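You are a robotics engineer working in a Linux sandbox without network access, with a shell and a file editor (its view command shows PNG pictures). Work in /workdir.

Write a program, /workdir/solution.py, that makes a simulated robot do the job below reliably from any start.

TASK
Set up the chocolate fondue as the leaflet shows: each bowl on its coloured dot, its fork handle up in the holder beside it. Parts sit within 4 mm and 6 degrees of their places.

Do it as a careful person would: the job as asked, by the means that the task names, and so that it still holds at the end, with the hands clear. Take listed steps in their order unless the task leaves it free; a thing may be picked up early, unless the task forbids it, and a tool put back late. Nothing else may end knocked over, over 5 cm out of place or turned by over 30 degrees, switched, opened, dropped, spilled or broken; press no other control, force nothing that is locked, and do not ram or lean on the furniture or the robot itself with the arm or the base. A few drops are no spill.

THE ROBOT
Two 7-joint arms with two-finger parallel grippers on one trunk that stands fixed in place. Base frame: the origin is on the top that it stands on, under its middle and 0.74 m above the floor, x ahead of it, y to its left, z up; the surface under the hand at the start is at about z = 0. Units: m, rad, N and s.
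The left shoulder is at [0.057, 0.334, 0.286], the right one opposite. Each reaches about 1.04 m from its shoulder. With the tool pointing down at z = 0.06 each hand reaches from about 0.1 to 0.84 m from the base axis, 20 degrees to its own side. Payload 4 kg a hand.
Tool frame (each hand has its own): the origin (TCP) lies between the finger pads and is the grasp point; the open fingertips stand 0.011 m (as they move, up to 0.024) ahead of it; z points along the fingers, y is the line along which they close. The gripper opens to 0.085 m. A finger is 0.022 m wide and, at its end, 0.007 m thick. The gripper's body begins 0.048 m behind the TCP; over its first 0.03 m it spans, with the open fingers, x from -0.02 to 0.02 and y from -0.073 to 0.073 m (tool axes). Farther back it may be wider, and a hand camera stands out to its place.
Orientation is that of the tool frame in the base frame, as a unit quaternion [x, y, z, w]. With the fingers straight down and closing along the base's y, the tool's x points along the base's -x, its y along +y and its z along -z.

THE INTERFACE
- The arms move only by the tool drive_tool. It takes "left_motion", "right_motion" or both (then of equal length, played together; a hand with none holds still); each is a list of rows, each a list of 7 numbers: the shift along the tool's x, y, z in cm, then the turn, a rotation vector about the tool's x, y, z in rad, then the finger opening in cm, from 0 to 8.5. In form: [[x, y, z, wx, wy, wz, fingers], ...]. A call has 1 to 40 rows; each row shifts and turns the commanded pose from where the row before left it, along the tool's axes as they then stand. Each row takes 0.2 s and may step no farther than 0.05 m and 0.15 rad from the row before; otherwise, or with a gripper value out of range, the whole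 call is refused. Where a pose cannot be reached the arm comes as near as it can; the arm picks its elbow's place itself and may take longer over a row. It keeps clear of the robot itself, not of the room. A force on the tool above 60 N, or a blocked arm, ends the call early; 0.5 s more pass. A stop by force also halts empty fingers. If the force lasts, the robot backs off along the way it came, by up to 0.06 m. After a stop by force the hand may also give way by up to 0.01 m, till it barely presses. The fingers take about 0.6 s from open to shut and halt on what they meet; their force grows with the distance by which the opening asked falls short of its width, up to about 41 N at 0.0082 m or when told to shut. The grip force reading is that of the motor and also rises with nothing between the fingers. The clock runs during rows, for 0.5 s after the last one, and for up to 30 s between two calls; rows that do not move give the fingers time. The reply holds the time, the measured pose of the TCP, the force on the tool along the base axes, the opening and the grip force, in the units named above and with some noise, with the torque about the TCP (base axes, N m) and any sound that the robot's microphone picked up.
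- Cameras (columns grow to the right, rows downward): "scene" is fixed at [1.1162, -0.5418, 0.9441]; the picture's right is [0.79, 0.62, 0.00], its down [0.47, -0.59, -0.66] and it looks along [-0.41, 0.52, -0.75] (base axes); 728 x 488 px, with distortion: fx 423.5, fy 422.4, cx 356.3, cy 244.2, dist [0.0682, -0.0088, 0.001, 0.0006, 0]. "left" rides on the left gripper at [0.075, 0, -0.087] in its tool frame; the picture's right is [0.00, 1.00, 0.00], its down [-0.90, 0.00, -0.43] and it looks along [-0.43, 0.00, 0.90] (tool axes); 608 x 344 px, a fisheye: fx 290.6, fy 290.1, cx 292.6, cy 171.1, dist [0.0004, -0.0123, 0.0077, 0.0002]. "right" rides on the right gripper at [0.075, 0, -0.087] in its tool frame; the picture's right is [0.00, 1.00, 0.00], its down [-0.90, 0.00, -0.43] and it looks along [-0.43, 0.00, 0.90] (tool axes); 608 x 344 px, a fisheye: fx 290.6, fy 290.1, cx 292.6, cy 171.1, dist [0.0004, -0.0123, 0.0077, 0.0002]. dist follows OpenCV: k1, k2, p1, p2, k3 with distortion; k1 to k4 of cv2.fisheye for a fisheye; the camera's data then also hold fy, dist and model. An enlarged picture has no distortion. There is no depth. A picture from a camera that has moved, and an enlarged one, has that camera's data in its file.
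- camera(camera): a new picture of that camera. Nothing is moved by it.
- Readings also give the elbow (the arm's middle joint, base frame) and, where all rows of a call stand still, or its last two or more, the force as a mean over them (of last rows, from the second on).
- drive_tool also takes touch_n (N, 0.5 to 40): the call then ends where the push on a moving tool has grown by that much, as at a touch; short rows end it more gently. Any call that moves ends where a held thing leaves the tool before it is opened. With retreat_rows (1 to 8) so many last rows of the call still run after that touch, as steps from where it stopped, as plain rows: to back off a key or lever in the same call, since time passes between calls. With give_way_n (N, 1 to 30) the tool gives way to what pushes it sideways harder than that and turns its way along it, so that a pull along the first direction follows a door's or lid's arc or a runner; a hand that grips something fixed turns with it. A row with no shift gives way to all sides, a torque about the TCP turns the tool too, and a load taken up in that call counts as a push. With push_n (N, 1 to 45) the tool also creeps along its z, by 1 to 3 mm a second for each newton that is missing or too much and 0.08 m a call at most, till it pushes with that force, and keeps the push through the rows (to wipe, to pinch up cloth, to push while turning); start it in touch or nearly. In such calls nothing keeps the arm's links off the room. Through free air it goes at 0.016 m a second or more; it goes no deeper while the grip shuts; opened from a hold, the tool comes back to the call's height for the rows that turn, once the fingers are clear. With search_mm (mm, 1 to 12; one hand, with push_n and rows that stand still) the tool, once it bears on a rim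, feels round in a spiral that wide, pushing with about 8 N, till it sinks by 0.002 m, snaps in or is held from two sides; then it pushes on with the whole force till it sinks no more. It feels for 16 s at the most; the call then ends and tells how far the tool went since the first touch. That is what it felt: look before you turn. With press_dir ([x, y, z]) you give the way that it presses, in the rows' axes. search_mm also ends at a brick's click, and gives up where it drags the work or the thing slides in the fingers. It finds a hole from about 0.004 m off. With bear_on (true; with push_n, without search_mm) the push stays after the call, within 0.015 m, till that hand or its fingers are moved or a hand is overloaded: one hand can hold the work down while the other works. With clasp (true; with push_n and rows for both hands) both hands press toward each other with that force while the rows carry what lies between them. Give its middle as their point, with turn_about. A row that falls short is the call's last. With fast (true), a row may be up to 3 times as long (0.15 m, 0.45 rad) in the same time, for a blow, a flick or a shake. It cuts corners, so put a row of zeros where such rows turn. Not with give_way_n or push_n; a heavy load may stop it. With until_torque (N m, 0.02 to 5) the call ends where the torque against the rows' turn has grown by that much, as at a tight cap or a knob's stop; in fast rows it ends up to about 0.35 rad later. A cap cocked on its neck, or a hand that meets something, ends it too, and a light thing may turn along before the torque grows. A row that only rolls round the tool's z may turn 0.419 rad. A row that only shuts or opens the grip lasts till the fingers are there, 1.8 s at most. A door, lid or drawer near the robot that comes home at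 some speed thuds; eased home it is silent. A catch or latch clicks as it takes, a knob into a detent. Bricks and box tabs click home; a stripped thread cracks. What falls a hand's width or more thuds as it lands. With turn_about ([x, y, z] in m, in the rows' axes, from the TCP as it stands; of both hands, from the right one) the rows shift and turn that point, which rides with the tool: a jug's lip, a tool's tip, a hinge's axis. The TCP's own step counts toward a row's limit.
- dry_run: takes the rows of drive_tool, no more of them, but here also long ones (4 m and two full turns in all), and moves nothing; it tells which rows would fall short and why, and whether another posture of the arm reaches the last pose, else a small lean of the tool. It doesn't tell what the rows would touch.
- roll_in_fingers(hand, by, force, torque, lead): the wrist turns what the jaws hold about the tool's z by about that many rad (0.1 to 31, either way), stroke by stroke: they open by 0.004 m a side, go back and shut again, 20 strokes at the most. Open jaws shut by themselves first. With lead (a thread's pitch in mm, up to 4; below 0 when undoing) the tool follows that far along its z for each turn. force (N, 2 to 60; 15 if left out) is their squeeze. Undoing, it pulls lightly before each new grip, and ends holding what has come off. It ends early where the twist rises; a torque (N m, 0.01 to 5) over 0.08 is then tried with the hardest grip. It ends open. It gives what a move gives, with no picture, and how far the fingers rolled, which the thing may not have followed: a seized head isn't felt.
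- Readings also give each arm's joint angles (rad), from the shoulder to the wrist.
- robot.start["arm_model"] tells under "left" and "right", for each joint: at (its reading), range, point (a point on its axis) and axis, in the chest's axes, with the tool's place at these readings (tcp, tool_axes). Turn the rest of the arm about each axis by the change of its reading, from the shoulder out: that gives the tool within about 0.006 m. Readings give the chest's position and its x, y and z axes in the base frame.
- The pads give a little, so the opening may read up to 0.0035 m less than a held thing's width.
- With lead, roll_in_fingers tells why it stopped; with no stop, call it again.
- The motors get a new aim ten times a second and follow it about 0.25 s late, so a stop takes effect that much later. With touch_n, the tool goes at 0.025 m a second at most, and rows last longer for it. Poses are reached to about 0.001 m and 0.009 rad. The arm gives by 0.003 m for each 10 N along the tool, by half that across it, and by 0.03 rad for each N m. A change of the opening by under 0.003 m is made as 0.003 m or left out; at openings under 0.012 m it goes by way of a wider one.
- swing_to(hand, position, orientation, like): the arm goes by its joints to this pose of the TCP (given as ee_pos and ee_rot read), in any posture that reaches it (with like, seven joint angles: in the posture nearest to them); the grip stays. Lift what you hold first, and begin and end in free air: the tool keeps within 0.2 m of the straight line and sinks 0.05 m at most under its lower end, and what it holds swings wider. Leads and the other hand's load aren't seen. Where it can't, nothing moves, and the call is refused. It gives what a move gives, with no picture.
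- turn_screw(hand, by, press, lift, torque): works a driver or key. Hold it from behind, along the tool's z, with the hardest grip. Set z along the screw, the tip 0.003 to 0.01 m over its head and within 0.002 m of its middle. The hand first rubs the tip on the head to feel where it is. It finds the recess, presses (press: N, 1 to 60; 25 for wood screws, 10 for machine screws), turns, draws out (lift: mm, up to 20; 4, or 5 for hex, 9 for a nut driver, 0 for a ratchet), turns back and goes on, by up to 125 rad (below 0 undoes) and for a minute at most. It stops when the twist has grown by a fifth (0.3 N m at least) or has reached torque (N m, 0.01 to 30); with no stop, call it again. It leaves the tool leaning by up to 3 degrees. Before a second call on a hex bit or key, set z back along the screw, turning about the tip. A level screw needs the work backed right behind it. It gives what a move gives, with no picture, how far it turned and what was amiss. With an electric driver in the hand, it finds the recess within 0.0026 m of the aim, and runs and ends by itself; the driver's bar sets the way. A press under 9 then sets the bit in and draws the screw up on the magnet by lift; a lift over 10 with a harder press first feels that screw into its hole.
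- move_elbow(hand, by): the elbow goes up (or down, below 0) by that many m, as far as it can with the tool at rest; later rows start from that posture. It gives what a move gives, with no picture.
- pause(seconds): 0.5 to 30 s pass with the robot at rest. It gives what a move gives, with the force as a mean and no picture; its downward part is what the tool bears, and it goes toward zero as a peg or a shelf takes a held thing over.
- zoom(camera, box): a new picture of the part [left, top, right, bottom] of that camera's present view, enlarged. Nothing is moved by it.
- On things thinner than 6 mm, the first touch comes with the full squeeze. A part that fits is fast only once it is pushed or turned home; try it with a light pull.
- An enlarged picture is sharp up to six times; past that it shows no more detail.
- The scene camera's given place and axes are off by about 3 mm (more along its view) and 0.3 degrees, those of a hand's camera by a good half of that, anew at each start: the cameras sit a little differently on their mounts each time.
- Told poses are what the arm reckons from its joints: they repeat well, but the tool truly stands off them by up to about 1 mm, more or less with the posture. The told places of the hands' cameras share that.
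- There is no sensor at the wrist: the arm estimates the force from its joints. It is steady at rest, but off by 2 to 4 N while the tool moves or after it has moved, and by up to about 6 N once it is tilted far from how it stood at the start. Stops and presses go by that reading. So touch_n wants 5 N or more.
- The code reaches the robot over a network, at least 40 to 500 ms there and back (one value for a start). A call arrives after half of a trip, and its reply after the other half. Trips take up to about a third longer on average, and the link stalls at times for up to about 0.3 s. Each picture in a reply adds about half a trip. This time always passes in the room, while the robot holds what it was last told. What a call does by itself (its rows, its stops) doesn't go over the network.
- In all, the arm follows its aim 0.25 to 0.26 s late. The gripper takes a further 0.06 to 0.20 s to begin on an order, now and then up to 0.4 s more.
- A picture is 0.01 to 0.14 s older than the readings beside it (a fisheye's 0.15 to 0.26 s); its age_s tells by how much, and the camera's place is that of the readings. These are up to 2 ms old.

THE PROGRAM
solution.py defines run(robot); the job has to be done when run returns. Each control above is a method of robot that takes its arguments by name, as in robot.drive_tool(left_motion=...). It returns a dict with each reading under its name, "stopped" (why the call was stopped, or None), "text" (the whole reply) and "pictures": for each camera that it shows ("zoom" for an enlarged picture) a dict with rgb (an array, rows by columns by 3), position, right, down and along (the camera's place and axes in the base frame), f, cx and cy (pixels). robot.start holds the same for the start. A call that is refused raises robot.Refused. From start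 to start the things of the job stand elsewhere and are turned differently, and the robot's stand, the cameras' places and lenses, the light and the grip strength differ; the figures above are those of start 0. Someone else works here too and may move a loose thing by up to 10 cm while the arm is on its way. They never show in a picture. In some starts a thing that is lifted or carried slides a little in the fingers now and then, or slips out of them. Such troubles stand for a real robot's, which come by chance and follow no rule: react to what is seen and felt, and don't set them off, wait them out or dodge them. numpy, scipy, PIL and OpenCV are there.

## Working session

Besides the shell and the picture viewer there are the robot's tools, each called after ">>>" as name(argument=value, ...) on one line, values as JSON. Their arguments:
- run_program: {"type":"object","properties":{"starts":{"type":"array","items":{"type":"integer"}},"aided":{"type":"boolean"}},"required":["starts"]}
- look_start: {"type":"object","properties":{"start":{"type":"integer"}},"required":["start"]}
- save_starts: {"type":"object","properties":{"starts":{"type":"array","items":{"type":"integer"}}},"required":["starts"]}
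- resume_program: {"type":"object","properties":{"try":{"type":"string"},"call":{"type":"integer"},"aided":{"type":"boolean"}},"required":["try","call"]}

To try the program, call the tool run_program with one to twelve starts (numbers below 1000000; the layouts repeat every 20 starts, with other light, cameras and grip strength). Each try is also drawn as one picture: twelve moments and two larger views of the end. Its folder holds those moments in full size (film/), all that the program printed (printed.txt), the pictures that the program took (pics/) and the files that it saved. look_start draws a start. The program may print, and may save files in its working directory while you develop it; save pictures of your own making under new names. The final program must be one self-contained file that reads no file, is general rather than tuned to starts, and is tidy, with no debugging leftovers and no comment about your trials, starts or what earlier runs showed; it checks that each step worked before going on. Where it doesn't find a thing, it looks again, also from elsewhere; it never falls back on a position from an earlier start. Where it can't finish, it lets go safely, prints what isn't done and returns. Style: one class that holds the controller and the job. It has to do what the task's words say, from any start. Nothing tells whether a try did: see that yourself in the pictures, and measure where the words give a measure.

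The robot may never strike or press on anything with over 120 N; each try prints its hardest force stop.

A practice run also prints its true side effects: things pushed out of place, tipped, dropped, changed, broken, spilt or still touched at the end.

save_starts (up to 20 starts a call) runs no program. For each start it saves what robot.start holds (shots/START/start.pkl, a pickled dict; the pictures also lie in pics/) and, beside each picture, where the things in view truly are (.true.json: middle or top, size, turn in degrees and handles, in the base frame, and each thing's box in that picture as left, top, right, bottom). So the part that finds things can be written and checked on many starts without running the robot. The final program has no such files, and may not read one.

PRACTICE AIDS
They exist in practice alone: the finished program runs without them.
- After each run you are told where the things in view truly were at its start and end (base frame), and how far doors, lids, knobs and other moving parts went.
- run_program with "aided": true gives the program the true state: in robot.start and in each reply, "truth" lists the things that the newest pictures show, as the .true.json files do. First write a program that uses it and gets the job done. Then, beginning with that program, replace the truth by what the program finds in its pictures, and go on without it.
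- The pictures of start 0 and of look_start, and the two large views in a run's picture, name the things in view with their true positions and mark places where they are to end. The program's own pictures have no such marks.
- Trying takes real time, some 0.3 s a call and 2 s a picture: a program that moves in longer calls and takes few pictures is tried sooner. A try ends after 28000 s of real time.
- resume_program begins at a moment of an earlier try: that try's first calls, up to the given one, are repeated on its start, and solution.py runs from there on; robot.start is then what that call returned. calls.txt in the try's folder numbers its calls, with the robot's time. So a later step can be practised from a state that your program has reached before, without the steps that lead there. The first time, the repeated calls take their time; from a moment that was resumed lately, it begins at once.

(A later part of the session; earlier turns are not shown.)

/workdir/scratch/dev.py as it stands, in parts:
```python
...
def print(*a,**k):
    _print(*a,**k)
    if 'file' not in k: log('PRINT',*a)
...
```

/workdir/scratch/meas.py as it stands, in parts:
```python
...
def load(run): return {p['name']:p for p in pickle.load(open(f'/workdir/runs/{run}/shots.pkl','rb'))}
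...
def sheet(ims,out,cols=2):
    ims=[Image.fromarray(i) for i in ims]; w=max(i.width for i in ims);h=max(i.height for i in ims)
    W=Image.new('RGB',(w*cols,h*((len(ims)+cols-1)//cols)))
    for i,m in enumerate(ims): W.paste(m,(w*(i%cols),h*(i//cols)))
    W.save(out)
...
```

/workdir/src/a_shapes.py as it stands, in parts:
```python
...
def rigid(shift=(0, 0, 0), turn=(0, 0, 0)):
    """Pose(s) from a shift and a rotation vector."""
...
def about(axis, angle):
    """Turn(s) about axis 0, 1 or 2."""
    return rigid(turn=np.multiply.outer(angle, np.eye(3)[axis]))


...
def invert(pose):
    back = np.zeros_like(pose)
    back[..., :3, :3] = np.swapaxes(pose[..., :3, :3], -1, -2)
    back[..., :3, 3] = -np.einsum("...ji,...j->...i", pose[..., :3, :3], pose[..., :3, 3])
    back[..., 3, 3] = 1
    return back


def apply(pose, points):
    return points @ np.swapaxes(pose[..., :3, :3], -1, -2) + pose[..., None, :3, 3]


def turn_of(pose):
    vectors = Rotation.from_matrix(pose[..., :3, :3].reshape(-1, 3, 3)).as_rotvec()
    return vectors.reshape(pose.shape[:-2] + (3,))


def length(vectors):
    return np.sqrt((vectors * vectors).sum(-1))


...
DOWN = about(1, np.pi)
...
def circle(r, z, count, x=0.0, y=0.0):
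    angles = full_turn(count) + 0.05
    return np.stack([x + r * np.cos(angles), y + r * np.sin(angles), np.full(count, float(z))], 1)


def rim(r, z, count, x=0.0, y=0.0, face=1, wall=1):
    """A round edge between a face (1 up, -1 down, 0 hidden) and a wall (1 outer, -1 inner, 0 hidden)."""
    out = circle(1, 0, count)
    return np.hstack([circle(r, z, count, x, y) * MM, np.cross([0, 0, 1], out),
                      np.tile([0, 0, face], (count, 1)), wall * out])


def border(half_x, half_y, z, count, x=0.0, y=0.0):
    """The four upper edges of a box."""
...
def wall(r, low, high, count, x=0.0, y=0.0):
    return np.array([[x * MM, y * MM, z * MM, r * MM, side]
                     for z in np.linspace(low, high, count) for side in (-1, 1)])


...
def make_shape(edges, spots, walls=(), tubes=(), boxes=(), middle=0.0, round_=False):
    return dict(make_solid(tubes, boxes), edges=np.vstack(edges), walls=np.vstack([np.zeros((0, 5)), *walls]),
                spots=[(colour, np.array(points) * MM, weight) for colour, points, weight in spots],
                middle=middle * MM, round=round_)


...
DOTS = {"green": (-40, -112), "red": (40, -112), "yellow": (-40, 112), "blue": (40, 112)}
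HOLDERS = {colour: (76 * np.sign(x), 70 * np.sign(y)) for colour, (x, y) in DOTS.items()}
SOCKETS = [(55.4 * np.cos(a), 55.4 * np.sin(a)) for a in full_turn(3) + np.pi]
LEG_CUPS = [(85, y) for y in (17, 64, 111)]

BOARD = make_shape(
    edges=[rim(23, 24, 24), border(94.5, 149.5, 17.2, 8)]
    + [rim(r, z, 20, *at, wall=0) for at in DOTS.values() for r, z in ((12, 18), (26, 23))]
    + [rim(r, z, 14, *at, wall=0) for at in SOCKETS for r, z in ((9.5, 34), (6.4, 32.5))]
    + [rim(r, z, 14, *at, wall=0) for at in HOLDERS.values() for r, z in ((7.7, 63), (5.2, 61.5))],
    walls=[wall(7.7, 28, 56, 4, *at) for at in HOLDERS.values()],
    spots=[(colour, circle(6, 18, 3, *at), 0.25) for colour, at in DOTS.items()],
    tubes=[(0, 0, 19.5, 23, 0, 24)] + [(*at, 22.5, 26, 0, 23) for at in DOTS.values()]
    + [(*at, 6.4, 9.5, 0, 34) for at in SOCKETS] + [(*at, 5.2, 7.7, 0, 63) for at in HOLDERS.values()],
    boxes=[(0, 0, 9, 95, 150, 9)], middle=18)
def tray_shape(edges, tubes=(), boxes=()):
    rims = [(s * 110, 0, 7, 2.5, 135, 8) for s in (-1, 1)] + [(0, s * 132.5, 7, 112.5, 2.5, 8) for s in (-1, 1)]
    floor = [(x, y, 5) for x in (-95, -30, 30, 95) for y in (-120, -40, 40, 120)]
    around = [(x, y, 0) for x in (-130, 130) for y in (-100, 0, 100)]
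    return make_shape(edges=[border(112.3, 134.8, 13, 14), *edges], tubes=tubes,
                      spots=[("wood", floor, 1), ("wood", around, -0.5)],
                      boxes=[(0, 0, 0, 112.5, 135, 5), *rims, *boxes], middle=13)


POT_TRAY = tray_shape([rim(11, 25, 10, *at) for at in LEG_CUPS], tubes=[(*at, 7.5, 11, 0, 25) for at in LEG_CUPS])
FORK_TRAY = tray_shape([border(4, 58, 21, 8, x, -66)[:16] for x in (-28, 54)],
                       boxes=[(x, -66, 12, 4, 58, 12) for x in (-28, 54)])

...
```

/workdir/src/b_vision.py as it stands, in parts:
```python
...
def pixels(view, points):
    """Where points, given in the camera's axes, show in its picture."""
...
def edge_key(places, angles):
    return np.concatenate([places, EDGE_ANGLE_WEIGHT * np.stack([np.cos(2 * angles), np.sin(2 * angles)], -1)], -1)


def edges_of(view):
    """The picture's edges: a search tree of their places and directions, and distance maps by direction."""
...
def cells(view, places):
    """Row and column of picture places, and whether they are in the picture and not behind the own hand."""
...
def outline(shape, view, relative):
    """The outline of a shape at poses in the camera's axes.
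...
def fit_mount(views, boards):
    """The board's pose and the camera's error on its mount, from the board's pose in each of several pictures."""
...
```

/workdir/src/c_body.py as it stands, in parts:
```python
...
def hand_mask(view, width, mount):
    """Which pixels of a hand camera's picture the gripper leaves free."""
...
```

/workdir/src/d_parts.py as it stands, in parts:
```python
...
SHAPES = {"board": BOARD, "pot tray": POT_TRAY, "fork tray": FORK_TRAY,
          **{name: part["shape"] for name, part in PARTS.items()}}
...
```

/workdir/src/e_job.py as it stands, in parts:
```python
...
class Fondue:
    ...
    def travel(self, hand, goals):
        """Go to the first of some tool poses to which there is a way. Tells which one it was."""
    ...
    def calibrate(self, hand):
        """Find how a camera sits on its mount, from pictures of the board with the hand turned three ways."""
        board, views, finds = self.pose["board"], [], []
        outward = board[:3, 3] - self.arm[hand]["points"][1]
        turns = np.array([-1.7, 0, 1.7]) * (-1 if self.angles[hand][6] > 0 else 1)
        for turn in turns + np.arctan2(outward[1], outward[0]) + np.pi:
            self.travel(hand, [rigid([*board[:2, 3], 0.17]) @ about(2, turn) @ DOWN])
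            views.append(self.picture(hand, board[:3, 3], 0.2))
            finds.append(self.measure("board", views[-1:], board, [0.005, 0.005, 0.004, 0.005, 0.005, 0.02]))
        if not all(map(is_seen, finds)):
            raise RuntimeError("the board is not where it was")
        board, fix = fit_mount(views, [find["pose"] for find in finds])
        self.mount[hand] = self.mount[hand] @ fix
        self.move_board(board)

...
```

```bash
    spread = np.array([0.01, 0.01, 0.002, 0.003, 0.003, 0.1])
    poses = moved(starts, pivots, settle(shape, [view], starts, pivots, np.zeros((len(starts), 6)), spread, step))
    edge, paint, _ = rate(shape, [view], poses)
    order = np.argsort(-edge - 0.4 * paint)
    order = order[(edge[order] > 0.3) & (paint[order] > 0.15)]
    return distinct(shape, poses[order], 0.02, 4, any_turn=True)


'''+s[b:]
s+='''

def fit_mount(views, boards):
    """The board's pose and the camera's error on its mount, from the board's pose in each of several pictures."""
    rows = [np.c_[np.eye(3), -view["pose"][:3, :3]] for view in views] + [np.eye(6)[2:3], 0.1 * np.eye(6)[3:]]
    values = [board[:3, 3] for board in boards] + [[0.0], np.zeros(3)]
    centre, shift = np.linalg.lstsq(np.vstack(rows), np.concatenate(values), rcond=None)[0].reshape(2, 3)
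    level = rigid([*centre[:2], 0], [0, 0, np.arctan2(*np.mean(boards, 0)[1::-1, 0])])
    spread = np.array([0.003, 0.003, 0.0005, 0.002, 0.002, 0.01] + [0.002] * 3 + [0.004] * 3)
    change = settle(BOARD, views, level, level, np.r_[np.zeros(6), shift, np.zeros(3)][None], spread, 0.0015)[0]
    return moved(level, level, change), rigid(change[6:9], change[9:])
'''
open('/workdir/src/b_vision.py','w').write(s)
E
cat > build.py <<'E'
import sys
src=''.join(open(f'/workdir/src/{n}.py').read() for n in ['a_shapes','b_vision','c_body','d_parts','e_job'])
if len(sys.argv)>1: src+='\n\n'+open('/workdir/scratch/dev.py').read()+'\n'+'\n'.join(sys.argv[2:])+'\n'
open('/workdir/solution.py','w').write(src)
E
cat > scratch/dev.py <<'E'
import pickle, time, traceback, copy
STOP_AFTER=None; ONLY=None
LOG=open('log.txt','w'); VIEWS=[]; MEAS=[]; TRUTH={}; NOW=[0]; CALLS=[0]; T0=time.time()
def log(*a): print('%6.1f #%d'%(NOW[0],CALLS[0]),*a,file=LOG,flush=True)
def r_(x,n=1): return np.round(np.asarray(x,float),n).tolist()
class Spy:
    def __init__(s,r): s.r=r; s.start=r.start; s.Refused=r.Refused
    def __getattr__(s,k):
        def f(**kw):
            CALLS[0]+=1
            try: rep=getattr(s.r,k)(**kw)
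            except s.r.Refused as e: log('REFUSED',k,str(e)[:200]); CALLS[0]-=0; raise
            NOW[0]=rep.get('time_s',NOW[0])
            if rep.get('truth'): TRUTH['last']=rep['truth']
            if rep.get('stopped'): log('   stopped:',rep['stopped'][:110])
            for l in rep['text'].split('\n'):
                if any(w in l for w in ('sound','heard','thud','short','microphone')): log('   TEXT',l[:200])
            s.last=rep; return rep
        return f
def truth_err(name,pose):
    key={'board':'fondue board','tealight':'tealight','ring':'pot ring','pot':'fondue pot'}.get(name) or ('black leg' if 'leg' in name else name.replace(' bowl',' dip bowl').replace(' fork',' fondue fork'))
    sh=SHAPES[name]; c=apply(pose,((sh['low']+sh['high'])/2)[None])[0]
    ts=[t for t in TRUTH.get('last',[]) if key in t['name']]
    if not ts: return ''
    t=min(ts,key=lambda t:length(np.array(t['centre'])-c)); return 'err%s tilt %s'%(r_((c-t['centre'])*1000),t['tilt'])
def wrapm(name,after=None,before=None):
    f=getattr(Fondue,name)
    def g(self,*a,**k):
        if before: before(self,*a,**k)
        t=time.process_time(); r=f(self,*a,**k)
        if after: after(self,r,time.process_time()-t,*a,**k)
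        return r
    setattr(Fondue,name,g)
def _pic(self,v,dt,hand,*a,**k):
    v['id']=len(VIEWS); d={k:x for k,x in v.items() if k not in('maps','free')}; d.update(width=self.width[hand],mount=self.mount[hand],tool=dict(self.tool),truth=TRUTH.get('last'),call=CALLS[0]); VIEWS.append(d)
wrapm('picture',_pic)
def _meas(self,r,dt,name,views,guess,spread,pivot=None):
    d=invert(guess)@r['pose']; MEAS.append(dict(name=name,views=[v['id'] for v in views],guess=guess,spread=spread,pivot=pivot,result=r,pose=dict(self.pose)))
    log('  m%d'%(len(MEAS)-1),name,[v['id'] for v in views],'e%.2f p%.2f s%.2f'%(r['edge'],r['paint'],r['shown']),'d',r_((r['pose'][:3,3]-guess[:3,3])*1000),r_(np.degrees(turn_of(r['pose']@invert(guess)))),truth_err(name,r['pose']))
wrapm('measure',_meas)
wrapm('spot',lambda self,r,dt,name,*a,**k: log(' spot',name,r,'%.1fs'%dt,r and r_(self.pose[name][:3,3]*1000)))
wrapm('calibrate',lambda self,r,dt,h: log('calib',h,r_((invert(self.told_mount[h])@self.mount[h])[:3,3]*1000,2),r_(np.degrees(turn_of(invert(self.told_mount[h])@self.mount[h])),2),r_(self.pose['board'][:3,3]*1000),r_(np.degrees(turn_of(self.pose['board'])),2)))
def _drive(self,r,dt,h,path,**k):
    e=path[-1]@invert(self.tool[h]); log('   drive',h[0],len(path),k or '',r_(self.tool[h][:3,3]*1000,0),'err',r_((self.tool[h][:3,3]-path[-1][:3,3])*1000),'%.3f'%length(turn_of(e)),'w%.1f'%(self.width[h]*1000),'F',self.robot.last[h+'_contact_force'],r_(self.angles[h]) if len(path)>14 and not k else '')
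wrapm('drive',_drive)
wrapm('raise_elbow',lambda self,r,dt,h: log('   elbow',h,r_(self.angles[h],2)))
wrapm('plan_pick',lambda self,r,dt,h,n: log(' plan',h,n,'%.1fs'%dt,r and ('lean',r_(np.degrees(np.arccos(-r[0][2,2]))),'x',r_((self.pose[n]@r[0])[:3,0],2))))
for _n in ('install','find','put','check','pick'): wrapm(_n,None,(lambda _n: lambda self,*a: log(_n.upper(),*a))(_n))
_print=print
def print(*a,**k):
    _print(*a,**k)
    if 'file' not in k: log('PRINT',*a)
def run(robot):
    job=Fondue(Spy(robot))
    try:
        if STOP_AFTER=='ready': job.get_ready()
        else:
            if ONLY:
                for n in list(PARTS):
                    if not any(o in n for o in ONLY): PARTS[n]['needs']=['never']
            job.work()
    except Exception: print(traceback.format_exc()[-900:])
    finally:
        for v in VIEWS: v['rgb']=cv2.imencode('.png',v['rgb'])[1]
        pickle.dump(dict(views=VIEWS,meas=MEAS,pose=job.pose),open('dev.pkl','wb')); log('real',time.time()-T0,'cpu',time.process_time())
E
python3 build.py dev "STOP_AFTER='ready'"; python3 -c "exec(open('solution.py').read()); print(list(PARTS))"; rm -f log.txt
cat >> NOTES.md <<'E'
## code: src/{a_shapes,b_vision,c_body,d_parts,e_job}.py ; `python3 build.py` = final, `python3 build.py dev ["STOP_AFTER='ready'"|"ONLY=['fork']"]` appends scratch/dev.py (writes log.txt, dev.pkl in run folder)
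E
```

```text
['tealight', 'leg 1', 'leg 2', 'leg 3', 'ring', 'pot', 'green bowl', 'red bowl', 'yellow bowl', 'blue bowl', 'green fork', 'red fork', 'yellow fork', 'blue fork']
```

>>> run_program(starts=[0], aided=true)

```text
start 0: the program ran to its end; ended at 68 s after 28 calls; force stops 0; side effects: none; picture: runs/007_start0/film.png
truly, at the start (base frame, m): fondue board middle [0.55, -0.007, 0.032], turned 94.0 degrees; black leg middle [0.75, -0.308, 0.049], turned 92.0 degrees; black leg middle [0.749, -0.261, 0.049], turned 92.0 degrees; black leg middle [0.747, -0.214, 0.049], turned 92.0 degrees; pink tealight middle [0.614, -0.4, 0.013], turned 92.0 degrees; pot ring middle [0.635, -0.272, 0.01], turned 92.0 degrees; fondue pot middle [0.721, -0.397, 0.036], turned 92.0 degrees; red dip bowl middle [0.742, 0.414, 0.023], turned 81.0 degrees; red fondue fork middle [0.65, 0.285, 0.023], turned 82.0 degrees; green dip bowl middle [0.689, 0.358, 0.023], turned 81.0 degrees; green fondue fork middle [0.641, 0.225, 0.023], turned 82.0 degrees; yellow dip bowl middle [0.65, 0.429, 0.023], turned 81.0 degrees; yellow fondue fork middle [0.655, 0.314, 0.023], turned 82.0 degrees; blue dip bowl middle [0.597, 0.372, 0.023], turned 81.0 degrees; blue fondue fork middle [0.645, 0.255, 0.023], turned 82.0 degrees; fondue set leaflet middle [0.297, -0.069, 0.133], turned 93.0 degrees
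truly, at the end (base frame, m): fondue board middle [0.55, -0.007, 0.032], turned 94.0 degrees; black leg middle [0.75, -0.308, 0.049], turned 92.0 degrees; black leg middle [0.749, -0.261, 0.049], turned 92.0 degrees; black leg middle [0.747, -0.214, 0.049], turned 92.0 degrees; pink tealight middle [0.614, -0.4, 0.013], turned 92.0 degrees; pot ring middle [0.635, -0.272, 0.01], turned 92.0 degrees; fondue pot middle [0.721, -0.397, 0.036], turned 92.0 degrees; red dip bowl middle [0.742, 0.414, 0.023], turned 81.0 degrees; red fondue fork middle [0.65, 0.285, 0.023], turned 82.0 degrees; green dip bowl middle [0.689, 0.358, 0.023], turned 81.0 degrees; green fondue fork middle [0.641, 0.225, 0.023], turned 82.0 degrees; yellow dip bowl middle [0.65, 0.429, 0.023], turned 81.0 degrees; yellow fondue fork middle [0.655, 0.314, 0.023], turned 82.0 degrees; blue dip bowl middle [0.597, 0.372, 0.023], turned 81.0 degrees; blue fondue fork middle [0.645, 0.255, 0.023], turned 82.0 degrees; pot tray middle [0.673, -0.323, 0.013], turned 92.0 degrees
```

```bash
cd /workdir; cat runs/007_start0/printed.txt; cut -c1-170 runs/007_start0/log.txt
```

```text
   0.0 #0 FIND board
   4.1 #1    drive l 17  [420.0, 420.0, 300.0] err [-0.2, -0.1, 0.0] 0.003 w85.3 F [-0.9, -0.3, 0.3] [-0.2, 0.2, -0.0, 1.7, 0.0, 1.3, -1.8]
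   6.6 #2    drive r 9  [438.0, 22.0, 211.0] err [0.1, -0.2, -0.5] 0.004 w85.3 F [-0.7, 1.5, 0.7] 
   9.4 #4    drive r 9  [526.0, -23.0, 220.0] err [-0.1, -1.0, 0.1] 0.011 w85.3 F [-2.2, 1.3, -0.3] 
   9.4 #5   m0 board [0, 1] e0.82 p0.95 s1.00 d [0.7, 0.0, -0.2] [0.2, -0.2, 0.1] err[-2.2, 3.1, -1.5] tilt 0
   9.4 #5   m1 board [0, 1] e0.30 p0.25 s0.58 d [1.6, -1.2, -0.3] [-0.3, -0.2, -0.1] err[113.0, -204.0, -0.7] tilt 0
   9.4 #5   m2 board [0, 1] e0.34 p0.25 s0.66 d [0.6, -0.1, -0.5] [-0.7, -0.7, -1.0] err[129.8, -192.6, -1.0] tilt 0
   9.4 #5  spot board True 1.7s [547.9, -3.8, -1.0]
  14.6 #6    drive r 13  [419.0, -420.0, 300.0] err [-0.7, 0.0, 0.2] 0.003 w85.3 F [0.2, 1.8, -0.6] 
  14.6 #6    elbow left [-0.24, 0.17, -0.0, 1.7, 0.0, 1.28, -1.85]
  22.4 #7    drive l 35  [550.0, -3.0, 173.0] err [1.8, 0.6, 2.9] 0.006 w85.3 F [0.2, -0.2, 0.9] [0.2, 0.9, -0.9, 1.1, 0.7, 1.4, 1.3]
  22.4 #8   m3 board [2] e0.89 p0.99 s0.97 d [1.7, -2.6, 1.1] [-0.1, 0.0, -0.1] err[-0.5, 0.6, -0.5] tilt 0
  26.8 #9    drive l 15  [548.0, -4.0, 170.0] err [0.5, 0.1, 0.5] 0.005 w85.3 F [0.2, -0.2, 0.3] [0.3, 0.8, -0.6, 1.1, 0.4, 1.3, -0.3]
  26.8 #10   m4 board [3] e0.90 p0.99 s0.98 d [1.0, -4.4, 1.1] [-0.0, -0.0, -0.4] err[-1.2, -1.3, -0.4] tilt 0
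  31.4 #11    drive l 16  [547.0, -4.0, 169.0] err [-0.5, -0.5, -1.3] 0.005 w85.3 F [0.9, -1.4, -0.6] [0.5, 0.8, -0.2, 1.1, 0.1, 1.2, -1.8]
  31.4 #12   m5 board [4] e0.90 p0.99 s0.95 d [3.0, -4.9, 0.7] [-0.1, 0.0, -0.3] err[0.9, -1.7, -0.8] tilt 0
  31.4 #12 calib left [-1.22, -0.52, -0.22] [0.01, -0.02, 0.01] [550.1, -7.5, 0.0] [-0.02, -0.0, 4.32]
  34.6 #13    drive l 9  [580.0, 252.0, 206.0] err [0.2, 0.7, 0.4] 0.012 w85.3 F [0.7, -0.1, -1.3] 
  37.9 #15    drive l 11  [632.0, 387.0, 211.0] err [-0.0, -0.6, -0.5] 0.004 w85.3 F [0.6, -0.7, 2.0] 
  37.9 #16   m6 fork tray [5, 6] e0.75 p0.79 s0.89 d [-1.2, -1.0, -4.2] [-0.1, -0.3, -0.2] err[-1.0, -0.3, -5.8] tilt 0
  37.9 #16   m7 fork tray [5, 6] e0.54 p0.60 s0.78 d [-0.7, -1.9, -0.1] [0.2, -1.9, -0.2] err[8.0, 55.1, -2.0] tilt 0
  37.9 #16   m8 fork tray [5, 6] e0.60 p0.62 s0.38 d [4.5, 0.7, -2.6] [0.6, -0.8, -0.9] err[16.9, 118.7, -5.0] tilt 0
  37.9 #16   m9 fork tray [5, 6] e0.67 p0.78 s0.51 d [-6.1, -0.0, 1.7] [-0.5, 1.3, 0.2] err[15.3, 80.4, -0.8] tilt 0
  37.9 #16  spot fork tray True 0.8s [659.0, 333.7, -3.3]
  37.9 #16   m10 green bowl [5, 6] e0.74 p0.91 s0.99 d [0.8, 0.1, -1.1] [-0.2, -0.3, -0.0] err[0.8, -0.2, -1.8] tilt 0
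  37.9 #16  spot green bowl True 0.2s [689.8, 357.7, 3.7]
  37.9 #16   m11 red bowl [5, 6] e0.73 p0.69 s0.77 d [0.5, 1.2, -1.5] [0.3, -0.8, -0.0] err[1.0, 0.6, -2.1] tilt 0
  37.9 #16   m12 red bowl [5, 6] e0.24 p0.25 s0.97 d [1.1, 0.9, -1.6] [-0.0, -0.2, -0.0] err[-13.7, -19.5, -2.2] tilt 0
  37.9 #16  spot red bowl True 0.3s [743.2, 414.7, 3.4]
  37.9 #16   m13 yellow bowl [5, 6] e0.87 p0.94 s0.94 d [1.0, 0.8, -0.9] [0.2, -0.1, 0.0] err[0.4, -0.0, -0.7] tilt 0
  37.9 #16  spot yellow bowl True 0.2s [650.4, 429.0, 4.8]
  37.9 #16   m14 blue bowl [5, 6] e0.72 p0.99 s0.99 d [0.4, 0.8, -1.7] [0.7, 0.1, 0.0] err[0.5, 0.6, -2.9] tilt 0
  37.9 #16   m15 blue bowl [5, 6] e0.27 p0.18 s0.99 d [2.4, -0.1, -4.4] [0.0, 0.1, -0.0] err[74.7, -141.3, -5.0] tilt 0
  37.9 #16   m16 blue bowl [5, 6] e0.61 p0.00 s0.88 d [-0.8, 6.2, -10.9] [-0.5, 0.5, -0.0] err[-17.4, -262.3, -11.5] tilt 0
  37.9 #16   m17 blue bowl [5, 6] e0.26 p0.19 s0.99 d [2.9, 4.1, -6.2] [0.4, 0.0, 0.0] err[-12.7, -20.9, -6.8] tilt 0
  37.9 #16  spot blue bowl True 0.6s [597.5, 372.8, 2.6]
  37.9 #16   m18 green fork [5, 6] e0.79 p0.89 s0.99 d [1.7, -0.1, 1.1] [0.1, 0.6, -0.1] err[1.2, 0.9, -0.1] tilt 90
  37.9 #16   m19 green fork [5, 6] e0.45 p0.56 s0.99 d [-3.5, 1.2, -1.2] [-0.0, 0.1, -0.6] err[18.6, -10.3, -1.3] tilt 90
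  37.9 #16   m20 green fork [5, 6] e0.46 p0.32 s0.99 d [-0.6, -3.0, -1.7] [-0.0, -0.0, -1.1] err[57.6, -15.4, -1.7] tilt 90
  37.9 #16   m21 green fork [5, 6] e0.19 p0.21 s0.99 d [-1.2, 0.8, -1.0] [-0.1, 0.0, 0.6] err[29.5, -79.6, -1.0] tilt 90
  37.9 #16  spot green fork True 1.1s [557.6, 238.3, 23.8]
  37.9 #16   m22 red fork [5, 6] e0.75 p0.88 s0.99 d [-0.5, -3.1, 0.2] [0.0, 0.1, 1.0] err[0.1, 0.2, -0.5] tilt 90
  37.9 #16   m23 red fork [5, 6] e0.34 p0.61 s0.20 d [0.6, -0.7, 0.6] [0.0, 0.0, 0.2] err[65.3, 178.9, 0.6] tilt 90
  37.9 #16   m24 red fork [5, 6] e0.52 p0.39 s0.65 d [1.4, 0.3, -0.3] [0.0, 0.0, 0.2] err[111.9, 80.8, -0.2] tilt 90
  37.9 #16   m25 red fork [5, 6] e0.57 p0.36 s0.99 d [-5.9, -2.8, 0.5] [0.1, 0.5, 1.4] err[22.8, -3.3, -0.4] tilt 90
  37.9 #16  spot red fork True 1.0s [565.5, 297.6, 22.6]
  37.9 #16   m26 yellow fork [5, 6] e0.72 p0.89 s0.99 d [-0.7, 0.1, -0.8] [-0.1, -0.3, 0.1] err[0.3, 0.9, -0.7] tilt 90
  37.9 #16   m27 yellow fork [5, 6] e0.00 p0.41 s0.00 d [0.0, 0.0, 0.0] [-0.0, -0.0, 0.0] err[14.2, 185.5, 0.0] tilt 90
  37.9 #16   m28 yellow fork [5, 6] e0.59 p0.54 s0.99 d [-7.2, 1.3, -0.7] [-0.0, 0.2, -0.0] err[14.7, -1.5, -1.0] tilt 90
  37.9 #16   m29 yellow fork [5, 6] e0.44 p0.37 s0.99 d [0.7, 1.0, -5.4] [-0.3, -1.6, -0.5] err[-20.4, 4.3, -3.1] tilt 90
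  37.9 #16  spot yellow fork True 1.1s [570.7, 327.4, 21.9]
  37.9 #16   m30 blue fork [5, 6] e0.76 p0.90 s0.99 d [-0.3, -3.9, 0.7] [0.1, 0.4, 1.3] err[0.3, 0.6, -0.2] tilt 90
  37.9 #16   m31 blue fork [5, 6] e0.37 p0.16 s0.89 d [-0.0, 1.0, 1.0] [-0.0, 0.3, -0.4] err[-125.6, -154.9, 0.5] tilt 90
  37.9 #16   m32 blue fork [5, 6] e0.57 p0.42 s0.99 d [-3.1, -3.4, 0.6] [0.1, 0.4, 1.5] err[20.0, -2.3, -0.2] tilt 90
  37.9 #16   m33 blue fork [5, 6] e0.41 p0.37 s0.85 d [0.9, -0.1, -0.6] [0.1, -0.0, 0.7] err[-84.8, 83.0, -0.4] tilt 90
  37.9 #16  spot blue fork True 1.0s [560.7, 268.0, 23.5]
  47.0 #17    drive l 8  [420.0, 420.0, 300.0] err [-0.2, -0.3, -0.1] 0.001 w85.3 F [0.1, -1.3, 0.3] 
  48.9 #18    elbow right [-0.46, 0.18, -0.26, 1.69, 0.05, 1.28, 1.76]
  52.4 #19    drive r 13  [550.0, -7.0, 172.0] err [0.2, 0.5, 1.5] 0.005 w85.3 F [0.1, 0.3, 0.5] 
  52.4 #20   m34 board [7] e0.91 p0.99 s0.96 d [-0.8, 3.7, 0.2] [0.1, -0.0, 0.3] err[-0.7, 3.1, -0.3] tilt 0
  56.8 #21    drive r 15  [550.0, -8.0, 171.0] err [-0.5, -0.6, 0.9] 0.006 w85.3 F [0.6, 1.0, 0.0] [0.6, 0.8, -0.1, 1.2, 0.1, 1.2, -0.0]
  56.8 #22   m35 board [8] e0.89 p0.99 s0.98 d [2.3, 1.9, 0.1] [0.0, 0.0, 0.4] err[2.4, 1.4, -0.4] tilt 0
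  61.1 #23    drive r 15  [549.0, -8.0, 170.0] err [-0.8, -0.5, -0.5] 0.005 w85.3 F [1.1, 0.1, 0.2] [0.7, 0.8, 0.3, 1.2, -0.2, 1.2, -1.5]
  61.1 #24   m36 board [9] e0.89 p0.99 s0.94 d [0.2, -1.8, -0.2] [-0.0, -0.0, 0.4] err[0.2, -2.3, -0.7] tilt 0
  61.1 #24 calib right [-0.82, 1.67, 0.93] [-0.13, -0.03, -0.0] [550.0, -6.5, 0.0] [0.0, -0.01, 4.68]
  64.3 #25    drive r 9  [579.0, -267.0, 206.0] err [-0.6, 0.3, 0.5] 0.004 w85.3 F [1.4, 1.9, 0.1] 
  67.5 #27    drive r 11  [630.0, -404.0, 210.0] err [-0.9, -0.5, -0.8] 0.005 w85.3 F [-0.5, 1.0, 0.4] 
  67.5 #28   m37 pot tray [10, 11] e0.56 p0.78 s0.99 d [4.3, -3.4, -2.4] [-1.4, 1.1, 0.9] err[3.8, 12.0, -6.6] tilt 0
  67.5 #28   m38 pot tray [10, 11] e0.49 p0.83 s0.90 d [-1.8, 6.6, -2.4] [0.2, 0.0, -2.3] err[3.9, 1.7, -5.3] tilt 0
  67.5 #28   m39 pot tray [10, 11] e0.37 p0.75 s0.79 d [-3.1, 1.8, -1.1] [-0.5, 1.3, -1.9] err[3.8, -69.2, -4.0] tilt 0
  67.5 #28   m40 pot tray [10, 11] e0.37 p0.70 s0.86 d [3.4, 0.3, -4.6] [-0.1, 2.0, 0.6] err[1.5, 64.9, -8.2] tilt 0
  67.5 #28  spot pot tray True 0.8s [676.6, -311.3, -3.6]
  67.5 #28   m41 tealight [10, 11] e0.85 p1.00 s0.99 d [-1.4, 0.6, 0.1] [0.3, 0.1, 0.0] err[0.7, 1.5, -0.4] tilt 0
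  67.5 #28  spot tealight True 0.2s [614.7, -398.4, 5.1]
  67.5 #28   m42 leg 1 [10, 11] e0.67 p0.76 s0.99 d [4.6, 1.7, -4.3] [0.2, -1.2, -0.0] err[5.2, 3.8, -5.0] tilt 0
  67.5 #28   m43 leg 1 [10, 11] e0.60 p0.84 s0.99 d [1.3, -0.2, -1.0] [-0.3, -0.3, 0.0] err[0.8, 1.6, -1.5] tilt 0
  67.5 #28   m44 leg 1 [10, 11] e0.61 p0.88 s0.99 d [-2.3, 0.1, 0.5] [-0.2, -0.3, 0.0] err[1.6, 1.6, -0.2] tilt 0
  67.5 #28   m45 leg 1 [10, 11] e0.58 p0.15 s0.99 d [-0.0, -0.1, -11.5] [1.1, 0.1, -0.0] err[-161.7, -14.5, -12.0] tilt 0
  67.5 #28  spot leg 1 True 0.5s [753.1, -210.0, 0.5]
  67.5 #28   m46 leg 2 [10, 11] e0.60 p0.84 s0.99 d [1.3, -0.2, -1.0] [-0.3, -0.3, 0.0] err[0.8, 1.6, -1.5] tilt 0
  67.5 #28   m47 leg 2 [10, 11] e0.61 p0.88 s0.99 d [-2.3, 0.1, 0.5] [-0.2, -0.3, 0.0] err[1.6, 1.6, -0.2] tilt 0
  67.5 #28   m48 leg 2 [10, 11] e0.58 p0.15 s0.99 d [-0.0, -0.1, -11.5] [1.1, 0.1, -0.0] err[-161.7, -14.5, -12.0] tilt 0
  67.5 #28  spot leg 2 True 0.4s [751.8, -306.6, 5.3]
  67.5 #28   m49 leg 3 [10, 11] e0.60 p0.84 s0.99 d [1.3, -0.2, -1.0] [-0.3, -0.3, 0.0] err[0.8, 1.6, -1.5] tilt 0
  67.5 #28   m50 leg 3 [10, 11] e0.58 p0.15 s0.99 d [-0.0, -0.1, -11.5] [1.1, 0.1, -0.0] err[-161.7, -14.5, -12.0] tilt 0
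  67.5 #28  spot leg 3 True 0.3s [750.0, -259.7, 4.0]
  67.5 #28   m51 ring [10, 11] e0.78 p0.96 s1.00 d [0.5, -0.2, -0.9] [1.2, -0.7, -0.0] err[12.1, 7.2, -0.2] tilt 0
  67.5 #28   m52 ring [10, 11] e0.38 p0.23 s0.25 d [-0.2, 1.6, 1.7] [-0.1, -0.0, 0.1] err[-57.6, 151.1, 1.2] tilt 0
  67.5 #28  spot ring True 1.5s [643.7, -271.3, 5.2]
  67.5 #28   m53 pot [10, 11] e0.93 p0.92 s0.99 d [0.7, 0.4, -0.7] [0.6, -0.6, 0.0] err[1.1, 1.2, -1.1] tilt 0
  67.5 #28   m54 pot [10, 11] e0.32 p0.85 s0.90 d [-8.0, -0.6, -2.6] [0.1, -0.1, -0.0] err[9.1, -14.3, -3.0] tilt 0
  67.5 #28   m55 pot [10, 11] e0.30 p0.44 s0.99 d [0.4, -0.2, -0.3] [-0.2, -0.0, -0.0] err[-94.8, 139.4, -0.7] tilt 0
  67.5 #28   m56 pot [10, 11] e0.25 p0.55 s0.99 d [-0.2, -1.4, -2.1] [0.1, -0.0, 0.0] err[-74.1, 121.3, -2.5] tilt 0
  67.5 #28  spot pot True 0.7s [722.5, -395.5, 4.4]
  67.5 #28 real 70.46780514717102 cpu 16.372046978
```

```bash
cd /workdir; cat > scratch/vt.py <<'E'
import sys,time,pickle,glob; sys.path.insert(0,'/workdir/scratch')
from meas import sheet
exec(''.join(open(f'/workdir/src/{n}.py').read() for n in ['a_shapes','b_vision','c_body','d_parts','e_job']))
def loadrun(n):
    D=pickle.load(open(glob.glob(f'/workdir/runs/{n:03d}_*/dev.pkl')[0],'rb'))
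    for v in D['views']:
        v['rgb']=cv2.imdecode(v['rgb'],1); v['maps']={}; v['free']=hand_mask(v,v['width'],v['mount'])
    return D
def draw(v,items,edges=True,scale=1,crop=None):
    im=v['rgb'].copy(); im[~v['free']]=im[~v['free']]//2+np.array([0,0,70],'u1')
    if scale!=1: im=cv2.resize(im,None,fx=scale,fy=scale,interpolation=cv2.INTER_AREA if scale<1 else cv2.INTER_CUBIC)
    if edges:
        d=(edges_of(v)[0].data[:,:2]+.5)*scale-.5; d=np.clip(np.rint(d).astype(int),0,np.array(im.shape[1::-1])-1); im[d[:,1],d[:,0]]=(255,255,255)
    for sh,pose in items:
        _,u,a,s,f=outline(sh,v,(invert(v['pose'])@pose)[None])
        for q in u[0][f[0]]:
            if abs(q).max()<3000: cv2.circle(im,tuple(np.rint((q+.5)*scale-.5).astype(int)),1,(255,0,255),-1)
    if crop: im=im[int(crop[1]*scale):int(crop[3]*scale),int(crop[0]*scale):int(crop[2]*scale)]
    return im
def show(n,r,frame=np.eye(4)):
    P=invert(frame)@r['pose']; print(n,np.round(P[:3,3]*1000,2),np.round(np.degrees(turn_of(P)),2),'e%.2f p%.2f s%.2f'%(r['edge'],r['paint'],r['shown']))
def mshow(D,ids,out='/workdir/scratch/a.png',cols=3,edges=False,scale=1):
    ims=[]
    for i in ids:
        m=D['meas'][i]
        for k in m['views']: ims.append(draw(D['views'][k],[(SHAPES[m['name']],m['result']['pose'])],edges,scale))
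    sheet(ims,out,min(cols,len(ims)))
def ortho(v,frame,z,half,s):
    g=np.arange(-half,half,s); X=np.stack(np.broadcast_arrays(g[:,None],g[None,:],z),-1).reshape(-1,3)
    u=pixels(v,apply(invert(v['pose'])@frame,X)).reshape(len(g),len(g),2).astype('f4')
    im=cv2.remap(v['rgb'],u[...,0],u[...,1],cv2.INTER_CUBIC)
    for k in np.arange(-.2,.21,.02):
        x=int(round((k+half)/s))
        if 0<=x<len(g): col=(255,0,0) if abs(k)<1e-6 else (0,255,255) if abs(round(k*100))==10 else (0,120,255); im[::5,x]=col; im[x,::5]=col
    return im
E
cat > scratch/t4.py <<'E'
exec(open('/workdir/scratch/vt.py').read())
D=loadrun(7); V=D['views']
T=[t for t in V[6]['truth']+V[11]['truth'] if 'tray' in t['name']]; print(T)
F={t['name']:rigid([*t['centre'][:2],0],[0,0,np.radians(t['yaw']-90)]) for t in T}
ims=[ortho(V[k],F[[n for n in F if w in n][0]],.024,.16,.0004) for w,ks in (('pot',(10,11)),('tray',(5,6))) for k in ks]
sheet(ims,'scratch/a.png',2)
E
python3 scratch/t4.py
```

```text
[{'name': 'fork tray', 'centre': [0.66, 0.334, 0.012], 'size': [0.27, 0.225, 0.024], 'yaw': 81.0, 'tilt': 0, 'foot_top_z': [0.0, 0.024]}, {'name': 'pot tray', 'centre': [0.673, -0.323, 0.013], 'size': [0.27, 0.225, 0.025], 'yaw': 92.0, 'tilt': 0, 'foot_top_z': [0.0, 0.025]}]
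```

View /workdir/scratch/a.png

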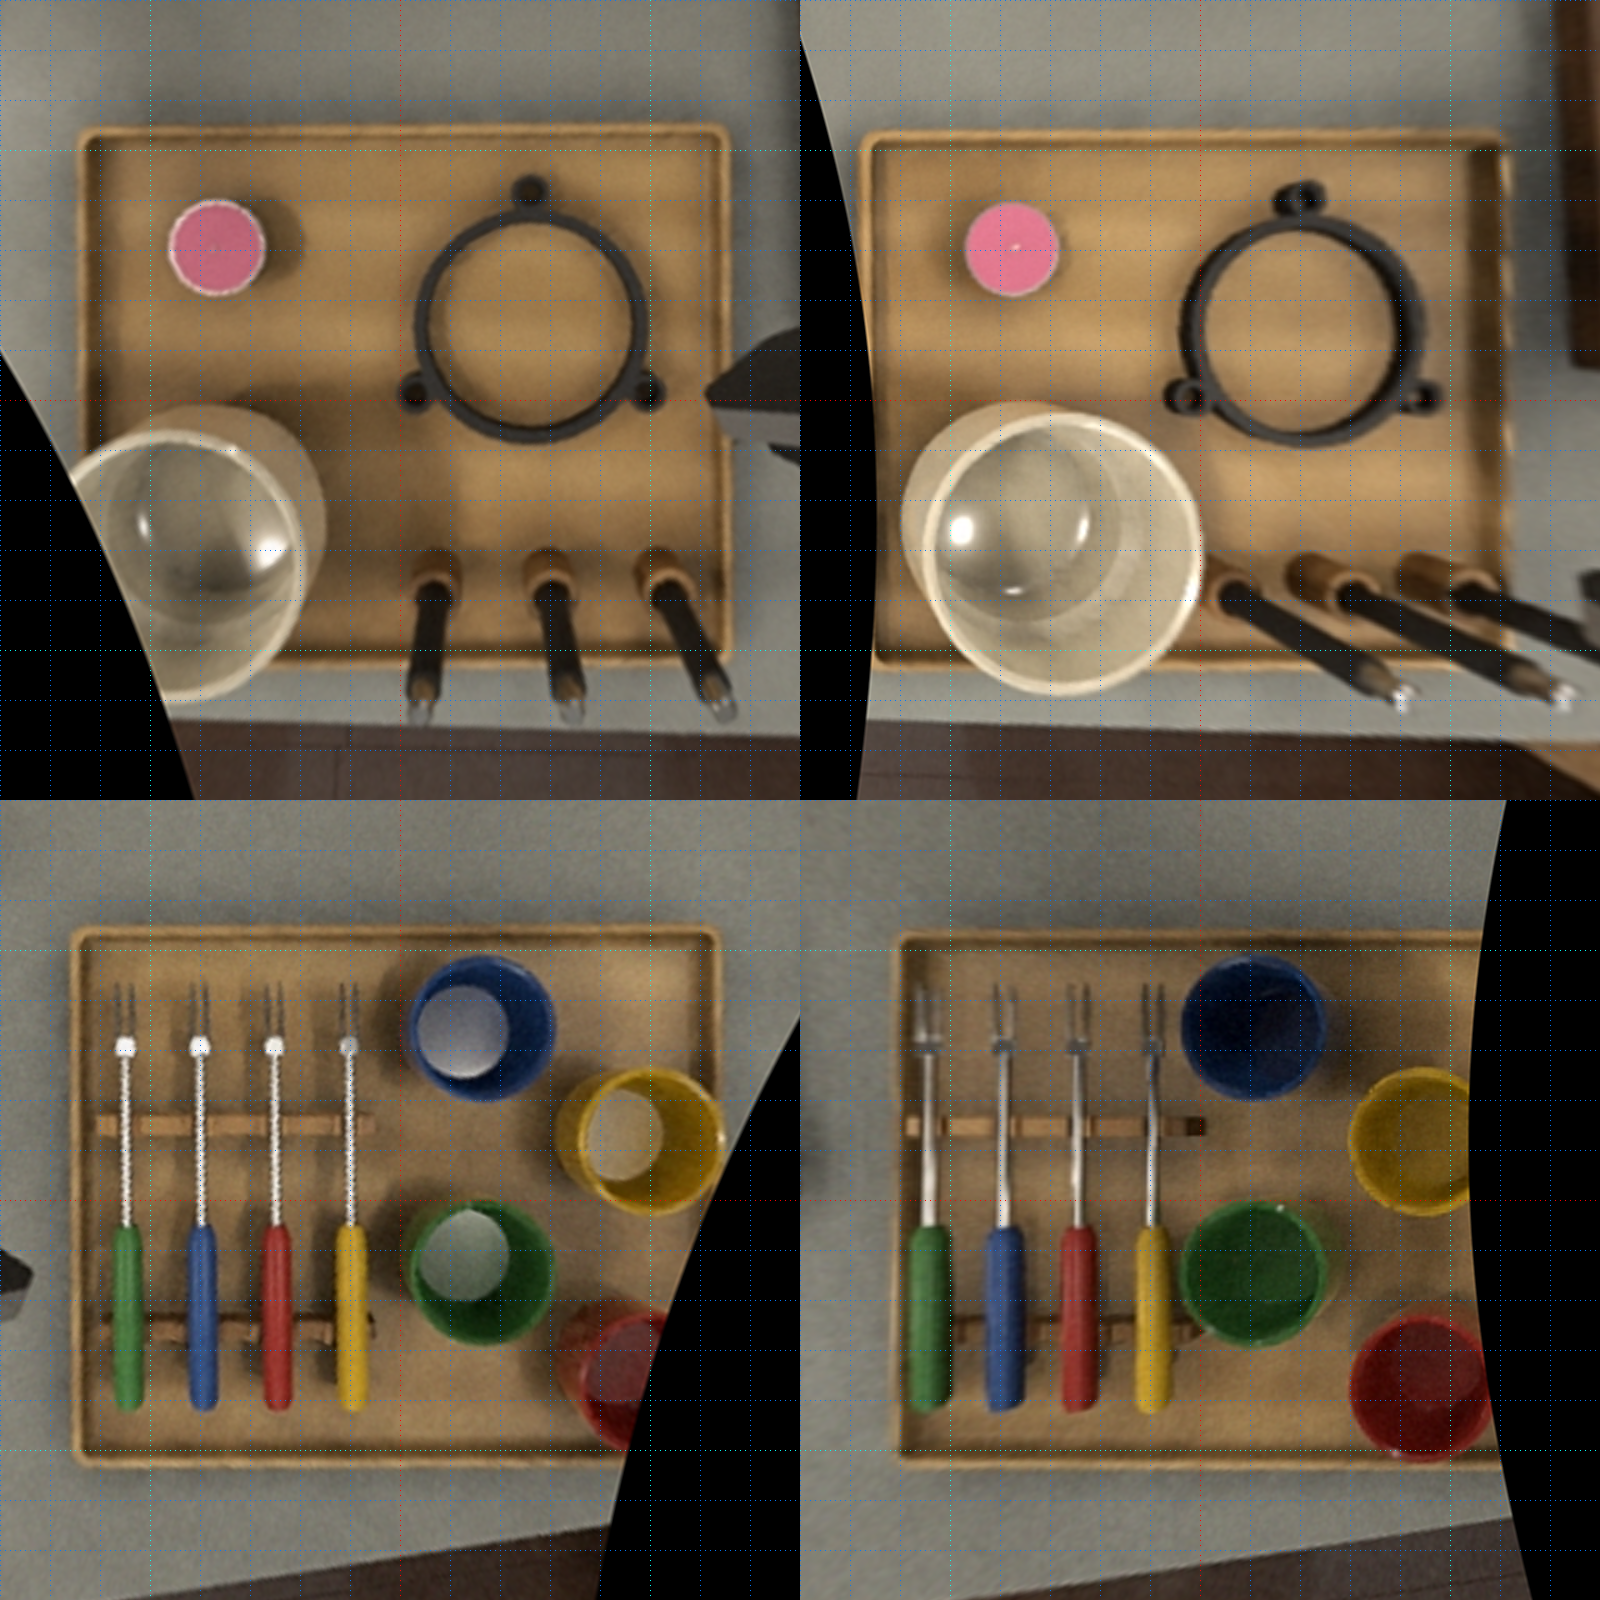

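```bash
cd /workdir; cat >> scratch/vt.py <<'E'
def dims(pairs,build,A,B,top=5,sig=.5):
    """pairs: (view,pose); build(a,b)->shape rows"""
    S=np.zeros((len(A),len(B)))
    for i,a in enumerate(A):
        for j,b in enumerate(B):
            rows=build(a,b); sh=make_shape(edges=[rows] if rows.shape[1]==12 else [np.zeros((0,12))],walls=[rows] if rows.shape[1]==5 else [],spots=[],tubes=[(0,0,0,1,0,1)])
            tot=n=0
            for v,p in pairs:
                _,u,ang,sc,f=outline(sh,v,(invert(v['pose'])@p)[None]); ok=cells(v,u)[2]&f
                if not ok.any(): continue
                t=edges_of(v)[0]; q=t.data[t.query(edge_key(u[ok],ang[ok]))[1]]; nrm=np.stack([np.cos(ang[ok]),np.sin(ang[ok])],-1)
                off=((q[:,:2]-u[ok])*nrm).sum(1); good=(length(q[:,:2]-u[ok])<2.5)&(length(q[:,2:]-edge_key(u[ok],ang[ok])[:,2:])<2.5)
                tot+=(np.exp(-.5*(off/sig)**2)*good).sum(); n+=ok.sum()
            S[i,j]=tot/max(n,1)
    from scipy.ndimage import maximum_filter
    m=(S==maximum_filter(S,5)); idx=np.argwhere(m); idx=idx[np.argsort(-S[m])][:top]
    return [(round(float(A[i]),2),round(float(B[j]),2),round(S[i,j],2)) for i,j in idx]
E
cat > scratch/t4.py <<'E'
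exec(open('/workdir/scratch/vt.py').read())
D=loadrun(7); V=D['views']
P=rigid([.6738,-.3217,0],[0,0,np.radians(2.3)]); F=rigid([.6603,.3343,0],[0,0,np.radians(-8.6)])
pairs=[(V[10],P),(V[11],P),(V[5],F),(V[6],F)]
print('tray',dims(pairs,lambda a,b:border(112.5-a,135-a,b,14),np.arange(-2,10,.5),np.arange(0,22,1.),6,.7))
# board with recalibrated views
pairs=[]
for h,ks,ms in (('left',(2,3,4),(3,4,5)),('right',(7,8,9),(34,35,36))):
    vs=[V[k] for k in ks]; b,fx=fit_mount(vs,[D['meas'][m]['result']['pose'] for m in ms]); pairs+=[(dict(v,pose=v['pose']@fx),b) for v in vs]
many=lambda f,ats:np.vstack([f(at) for at in ats])
print('centre',dims(pairs,lambda a,b:rim(a,b,40,wall=0),np.arange(18,25,.2),np.arange(17,26,.5)))
print('seat',dims(pairs,lambda a,b:many(lambda at:rim(a,b,24,*at,wall=0),DOTS.values()),np.arange(21,28,.2),np.arange(17,26,.5)))
print('dot',dims(pairs,lambda a,b:many(lambda at:rim(a,b,24,*at,wall=0),DOTS.values()),np.arange(11,13,.1),np.arange(16,20,.25),2))
print('sock',dims(pairs,lambda a,b:many(lambda at:rim(a,b,20,*at,wall=0),SOCKETS),np.arange(5.5,10.5,.15),np.arange(30,36,.4)))
print('hold',dims(pairs,lambda a,b:many(lambda at:rim(a,b,20,*at,wall=0),HOLDERS.values()),np.arange(4,9,.15),np.arange(59,65,.4)))
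print('holdw',dims(pairs,lambda a,b:many(lambda at:wall(a,28,56,6,*at),HOLDERS.values()),np.arange(6,9,.1),[0]))
print('border',dims(pairs,lambda a,b:border(95-a,150-a,b,14),np.arange(-1,4,.25),np.arange(12,20,.5)))
E
python3 scratch/t4.py
```

```text
tray [(4.0, 14.0, np.float64(0.75)), (-0.5, 10.0, np.float64(0.66)), (6.0, 4.0, np.float64(0.64)), (0.5, 15.0, np.float64(0.62)), (2.0, 0.0, np.float64(0.44)), (2.0, 4.0, np.float64(0.41))]
centre [(23.0, 24.0, np.float64(0.86)), (20.2, 22.5, np.float64(0.7)), (19.2, 17.5, np.float64(0.49)), (24.0, 21.0, np.float64(0.49)), (21.6, 17.0, np.float64(0.49))]
seat [(26.0, 23.0, np.float64(0.76)), (23.0, 22.0, np.float64(0.59)), (22.6, 17.0, np.float64(0.46)), (25.8, 17.0, np.float64(0.41)), (24.0, 19.0, np.float64(0.38))]
dot [(12.0, 18.25, np.float64(0.81))]
sock [(9.55, 34.0, np.float64(0.83)), (6.4, 32.4, np.float64(0.59)), (7.45, 30.0, np.float64(0.32))]
hold [(8.05, 63.0, np.float64(0.72)), (4.9, 61.4, np.float64(0.65)), (6.25, 63.4, np.float64(0.59)), (5.95, 59.4, np.float64(0.42))]
holdw [(7.8, 0.0, np.float64(0.68)), (6.2, 0.0, np.float64(0.08))]
border [(0.25, 15.5, np.float64(0.76)), (-1.0, 19.5, np.float64(0.1))]
```

```bash
cd /workdir; python3 - <<'E'
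def sub(f,*prs):
    s=open(f).read()
    for a,b in zip(prs[::2],prs[1::2]):
        assert a in s,a
        s=s.replace(a,b)
    open(f,'w').write(s)
open('scratch/sub.py','w').write('''def sub(f,*prs):
    f='/workdir/src/'+f+'.py' if '/' not in f else f
    s=open(f).read()
    for a,b in zip(prs[::2],prs[1::2]):
        assert s.count(a)==1,(s.count(a),a)
        s=s.replace(a,b)
    open(f,'w').write(s)
def between(f,a,b,new):
    f='/workdir/src/'+f+'.py'; s=open(f).read(); i=s.index(a); j=s.index(b,i+1) if b else len(s); open(f,'w').write(s[:i]+new+s[j:])
''')
sub('src/a_shapes.py','LEG_CUPS = [(85, y) for y in (17, 64, 111)]','LEG_CUPS = [(77.5, y) for y in (12, 59, 106)]',
'edges=[rim(23, 24, 24), border(94.5, 149.5, 17.2, 8)]','edges=[rim(23, 24, 24), rim(20.2, 22.5, 16, wall=0), border(94.75, 149.75, 15.5, 8)]',
'((7.7, 63), (5.2, 61.5))','((8, 63), (4.9, 61.4))','wall(7.7, 28, 56, 4, *at)','wall(7.9, 28, 56, 4, *at)','(*at, 5.2, 7.7, 0, 63)','(*at, 5, 8, 0, 63)',
'edges=[border(112.3, 134.8, 13, 14), *edges]','edges=[border(112.5, 135, 12, 12), border(108.5, 131, 14, 12), *edges]',
'rims = [(s * 110, 0, 7, 2.5, 135, 8) for s in (-1, 1)] + [(0, s * 132.5, 7, 112.5, 2.5, 8) for s in (-1, 1)]','rims = [(s * 110, 0, 7, 2.5, 135, 8) for s in (-1, 1)] + [(0, s * 132.5, 7, 112.5, 2.5, 8) for s in (-1, 1)]',
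'[rim(11, 25, 10, *at) for at in LEG_CUPS], tubes=[(*at, 7.5, 11, 0, 25)','[rim(10, 25, 10, *at) for at in LEG_CUPS], tubes=[(*at, 6.8, 10, 0, 25)',
'[border(4, 58, 21, 8, x, -66)[:16] for x in (-28, 54)]','[border(4, 56, 20, 10, x, -65)[:20] for x in (-30, 52)]','(x, -66, 12, 4, 58, 12) for x in (-28, 54)','(x, -65, 12, 4, 56, 12) for x in (-30, 52)')
sub('src/e_job.py','''        for turn in turns + np.arctan2(outward[1], outward[0]) + np.pi:
            self.travel(hand, [rigid([*board[:2, 3], 0.17]) @ about(2, turn) @ DOWN])''','''        for turn, height in zip(turns + np.arctan2(outward[1], outward[0]) + np.pi, (0.13, 0.24, 0.13)):
            self.travel(hand, [rigid([*board[:2, 3], height]) @ about(2, turn) @ DOWN])''')
E
python3 build.py dev ""
```

```text
(no output)
```

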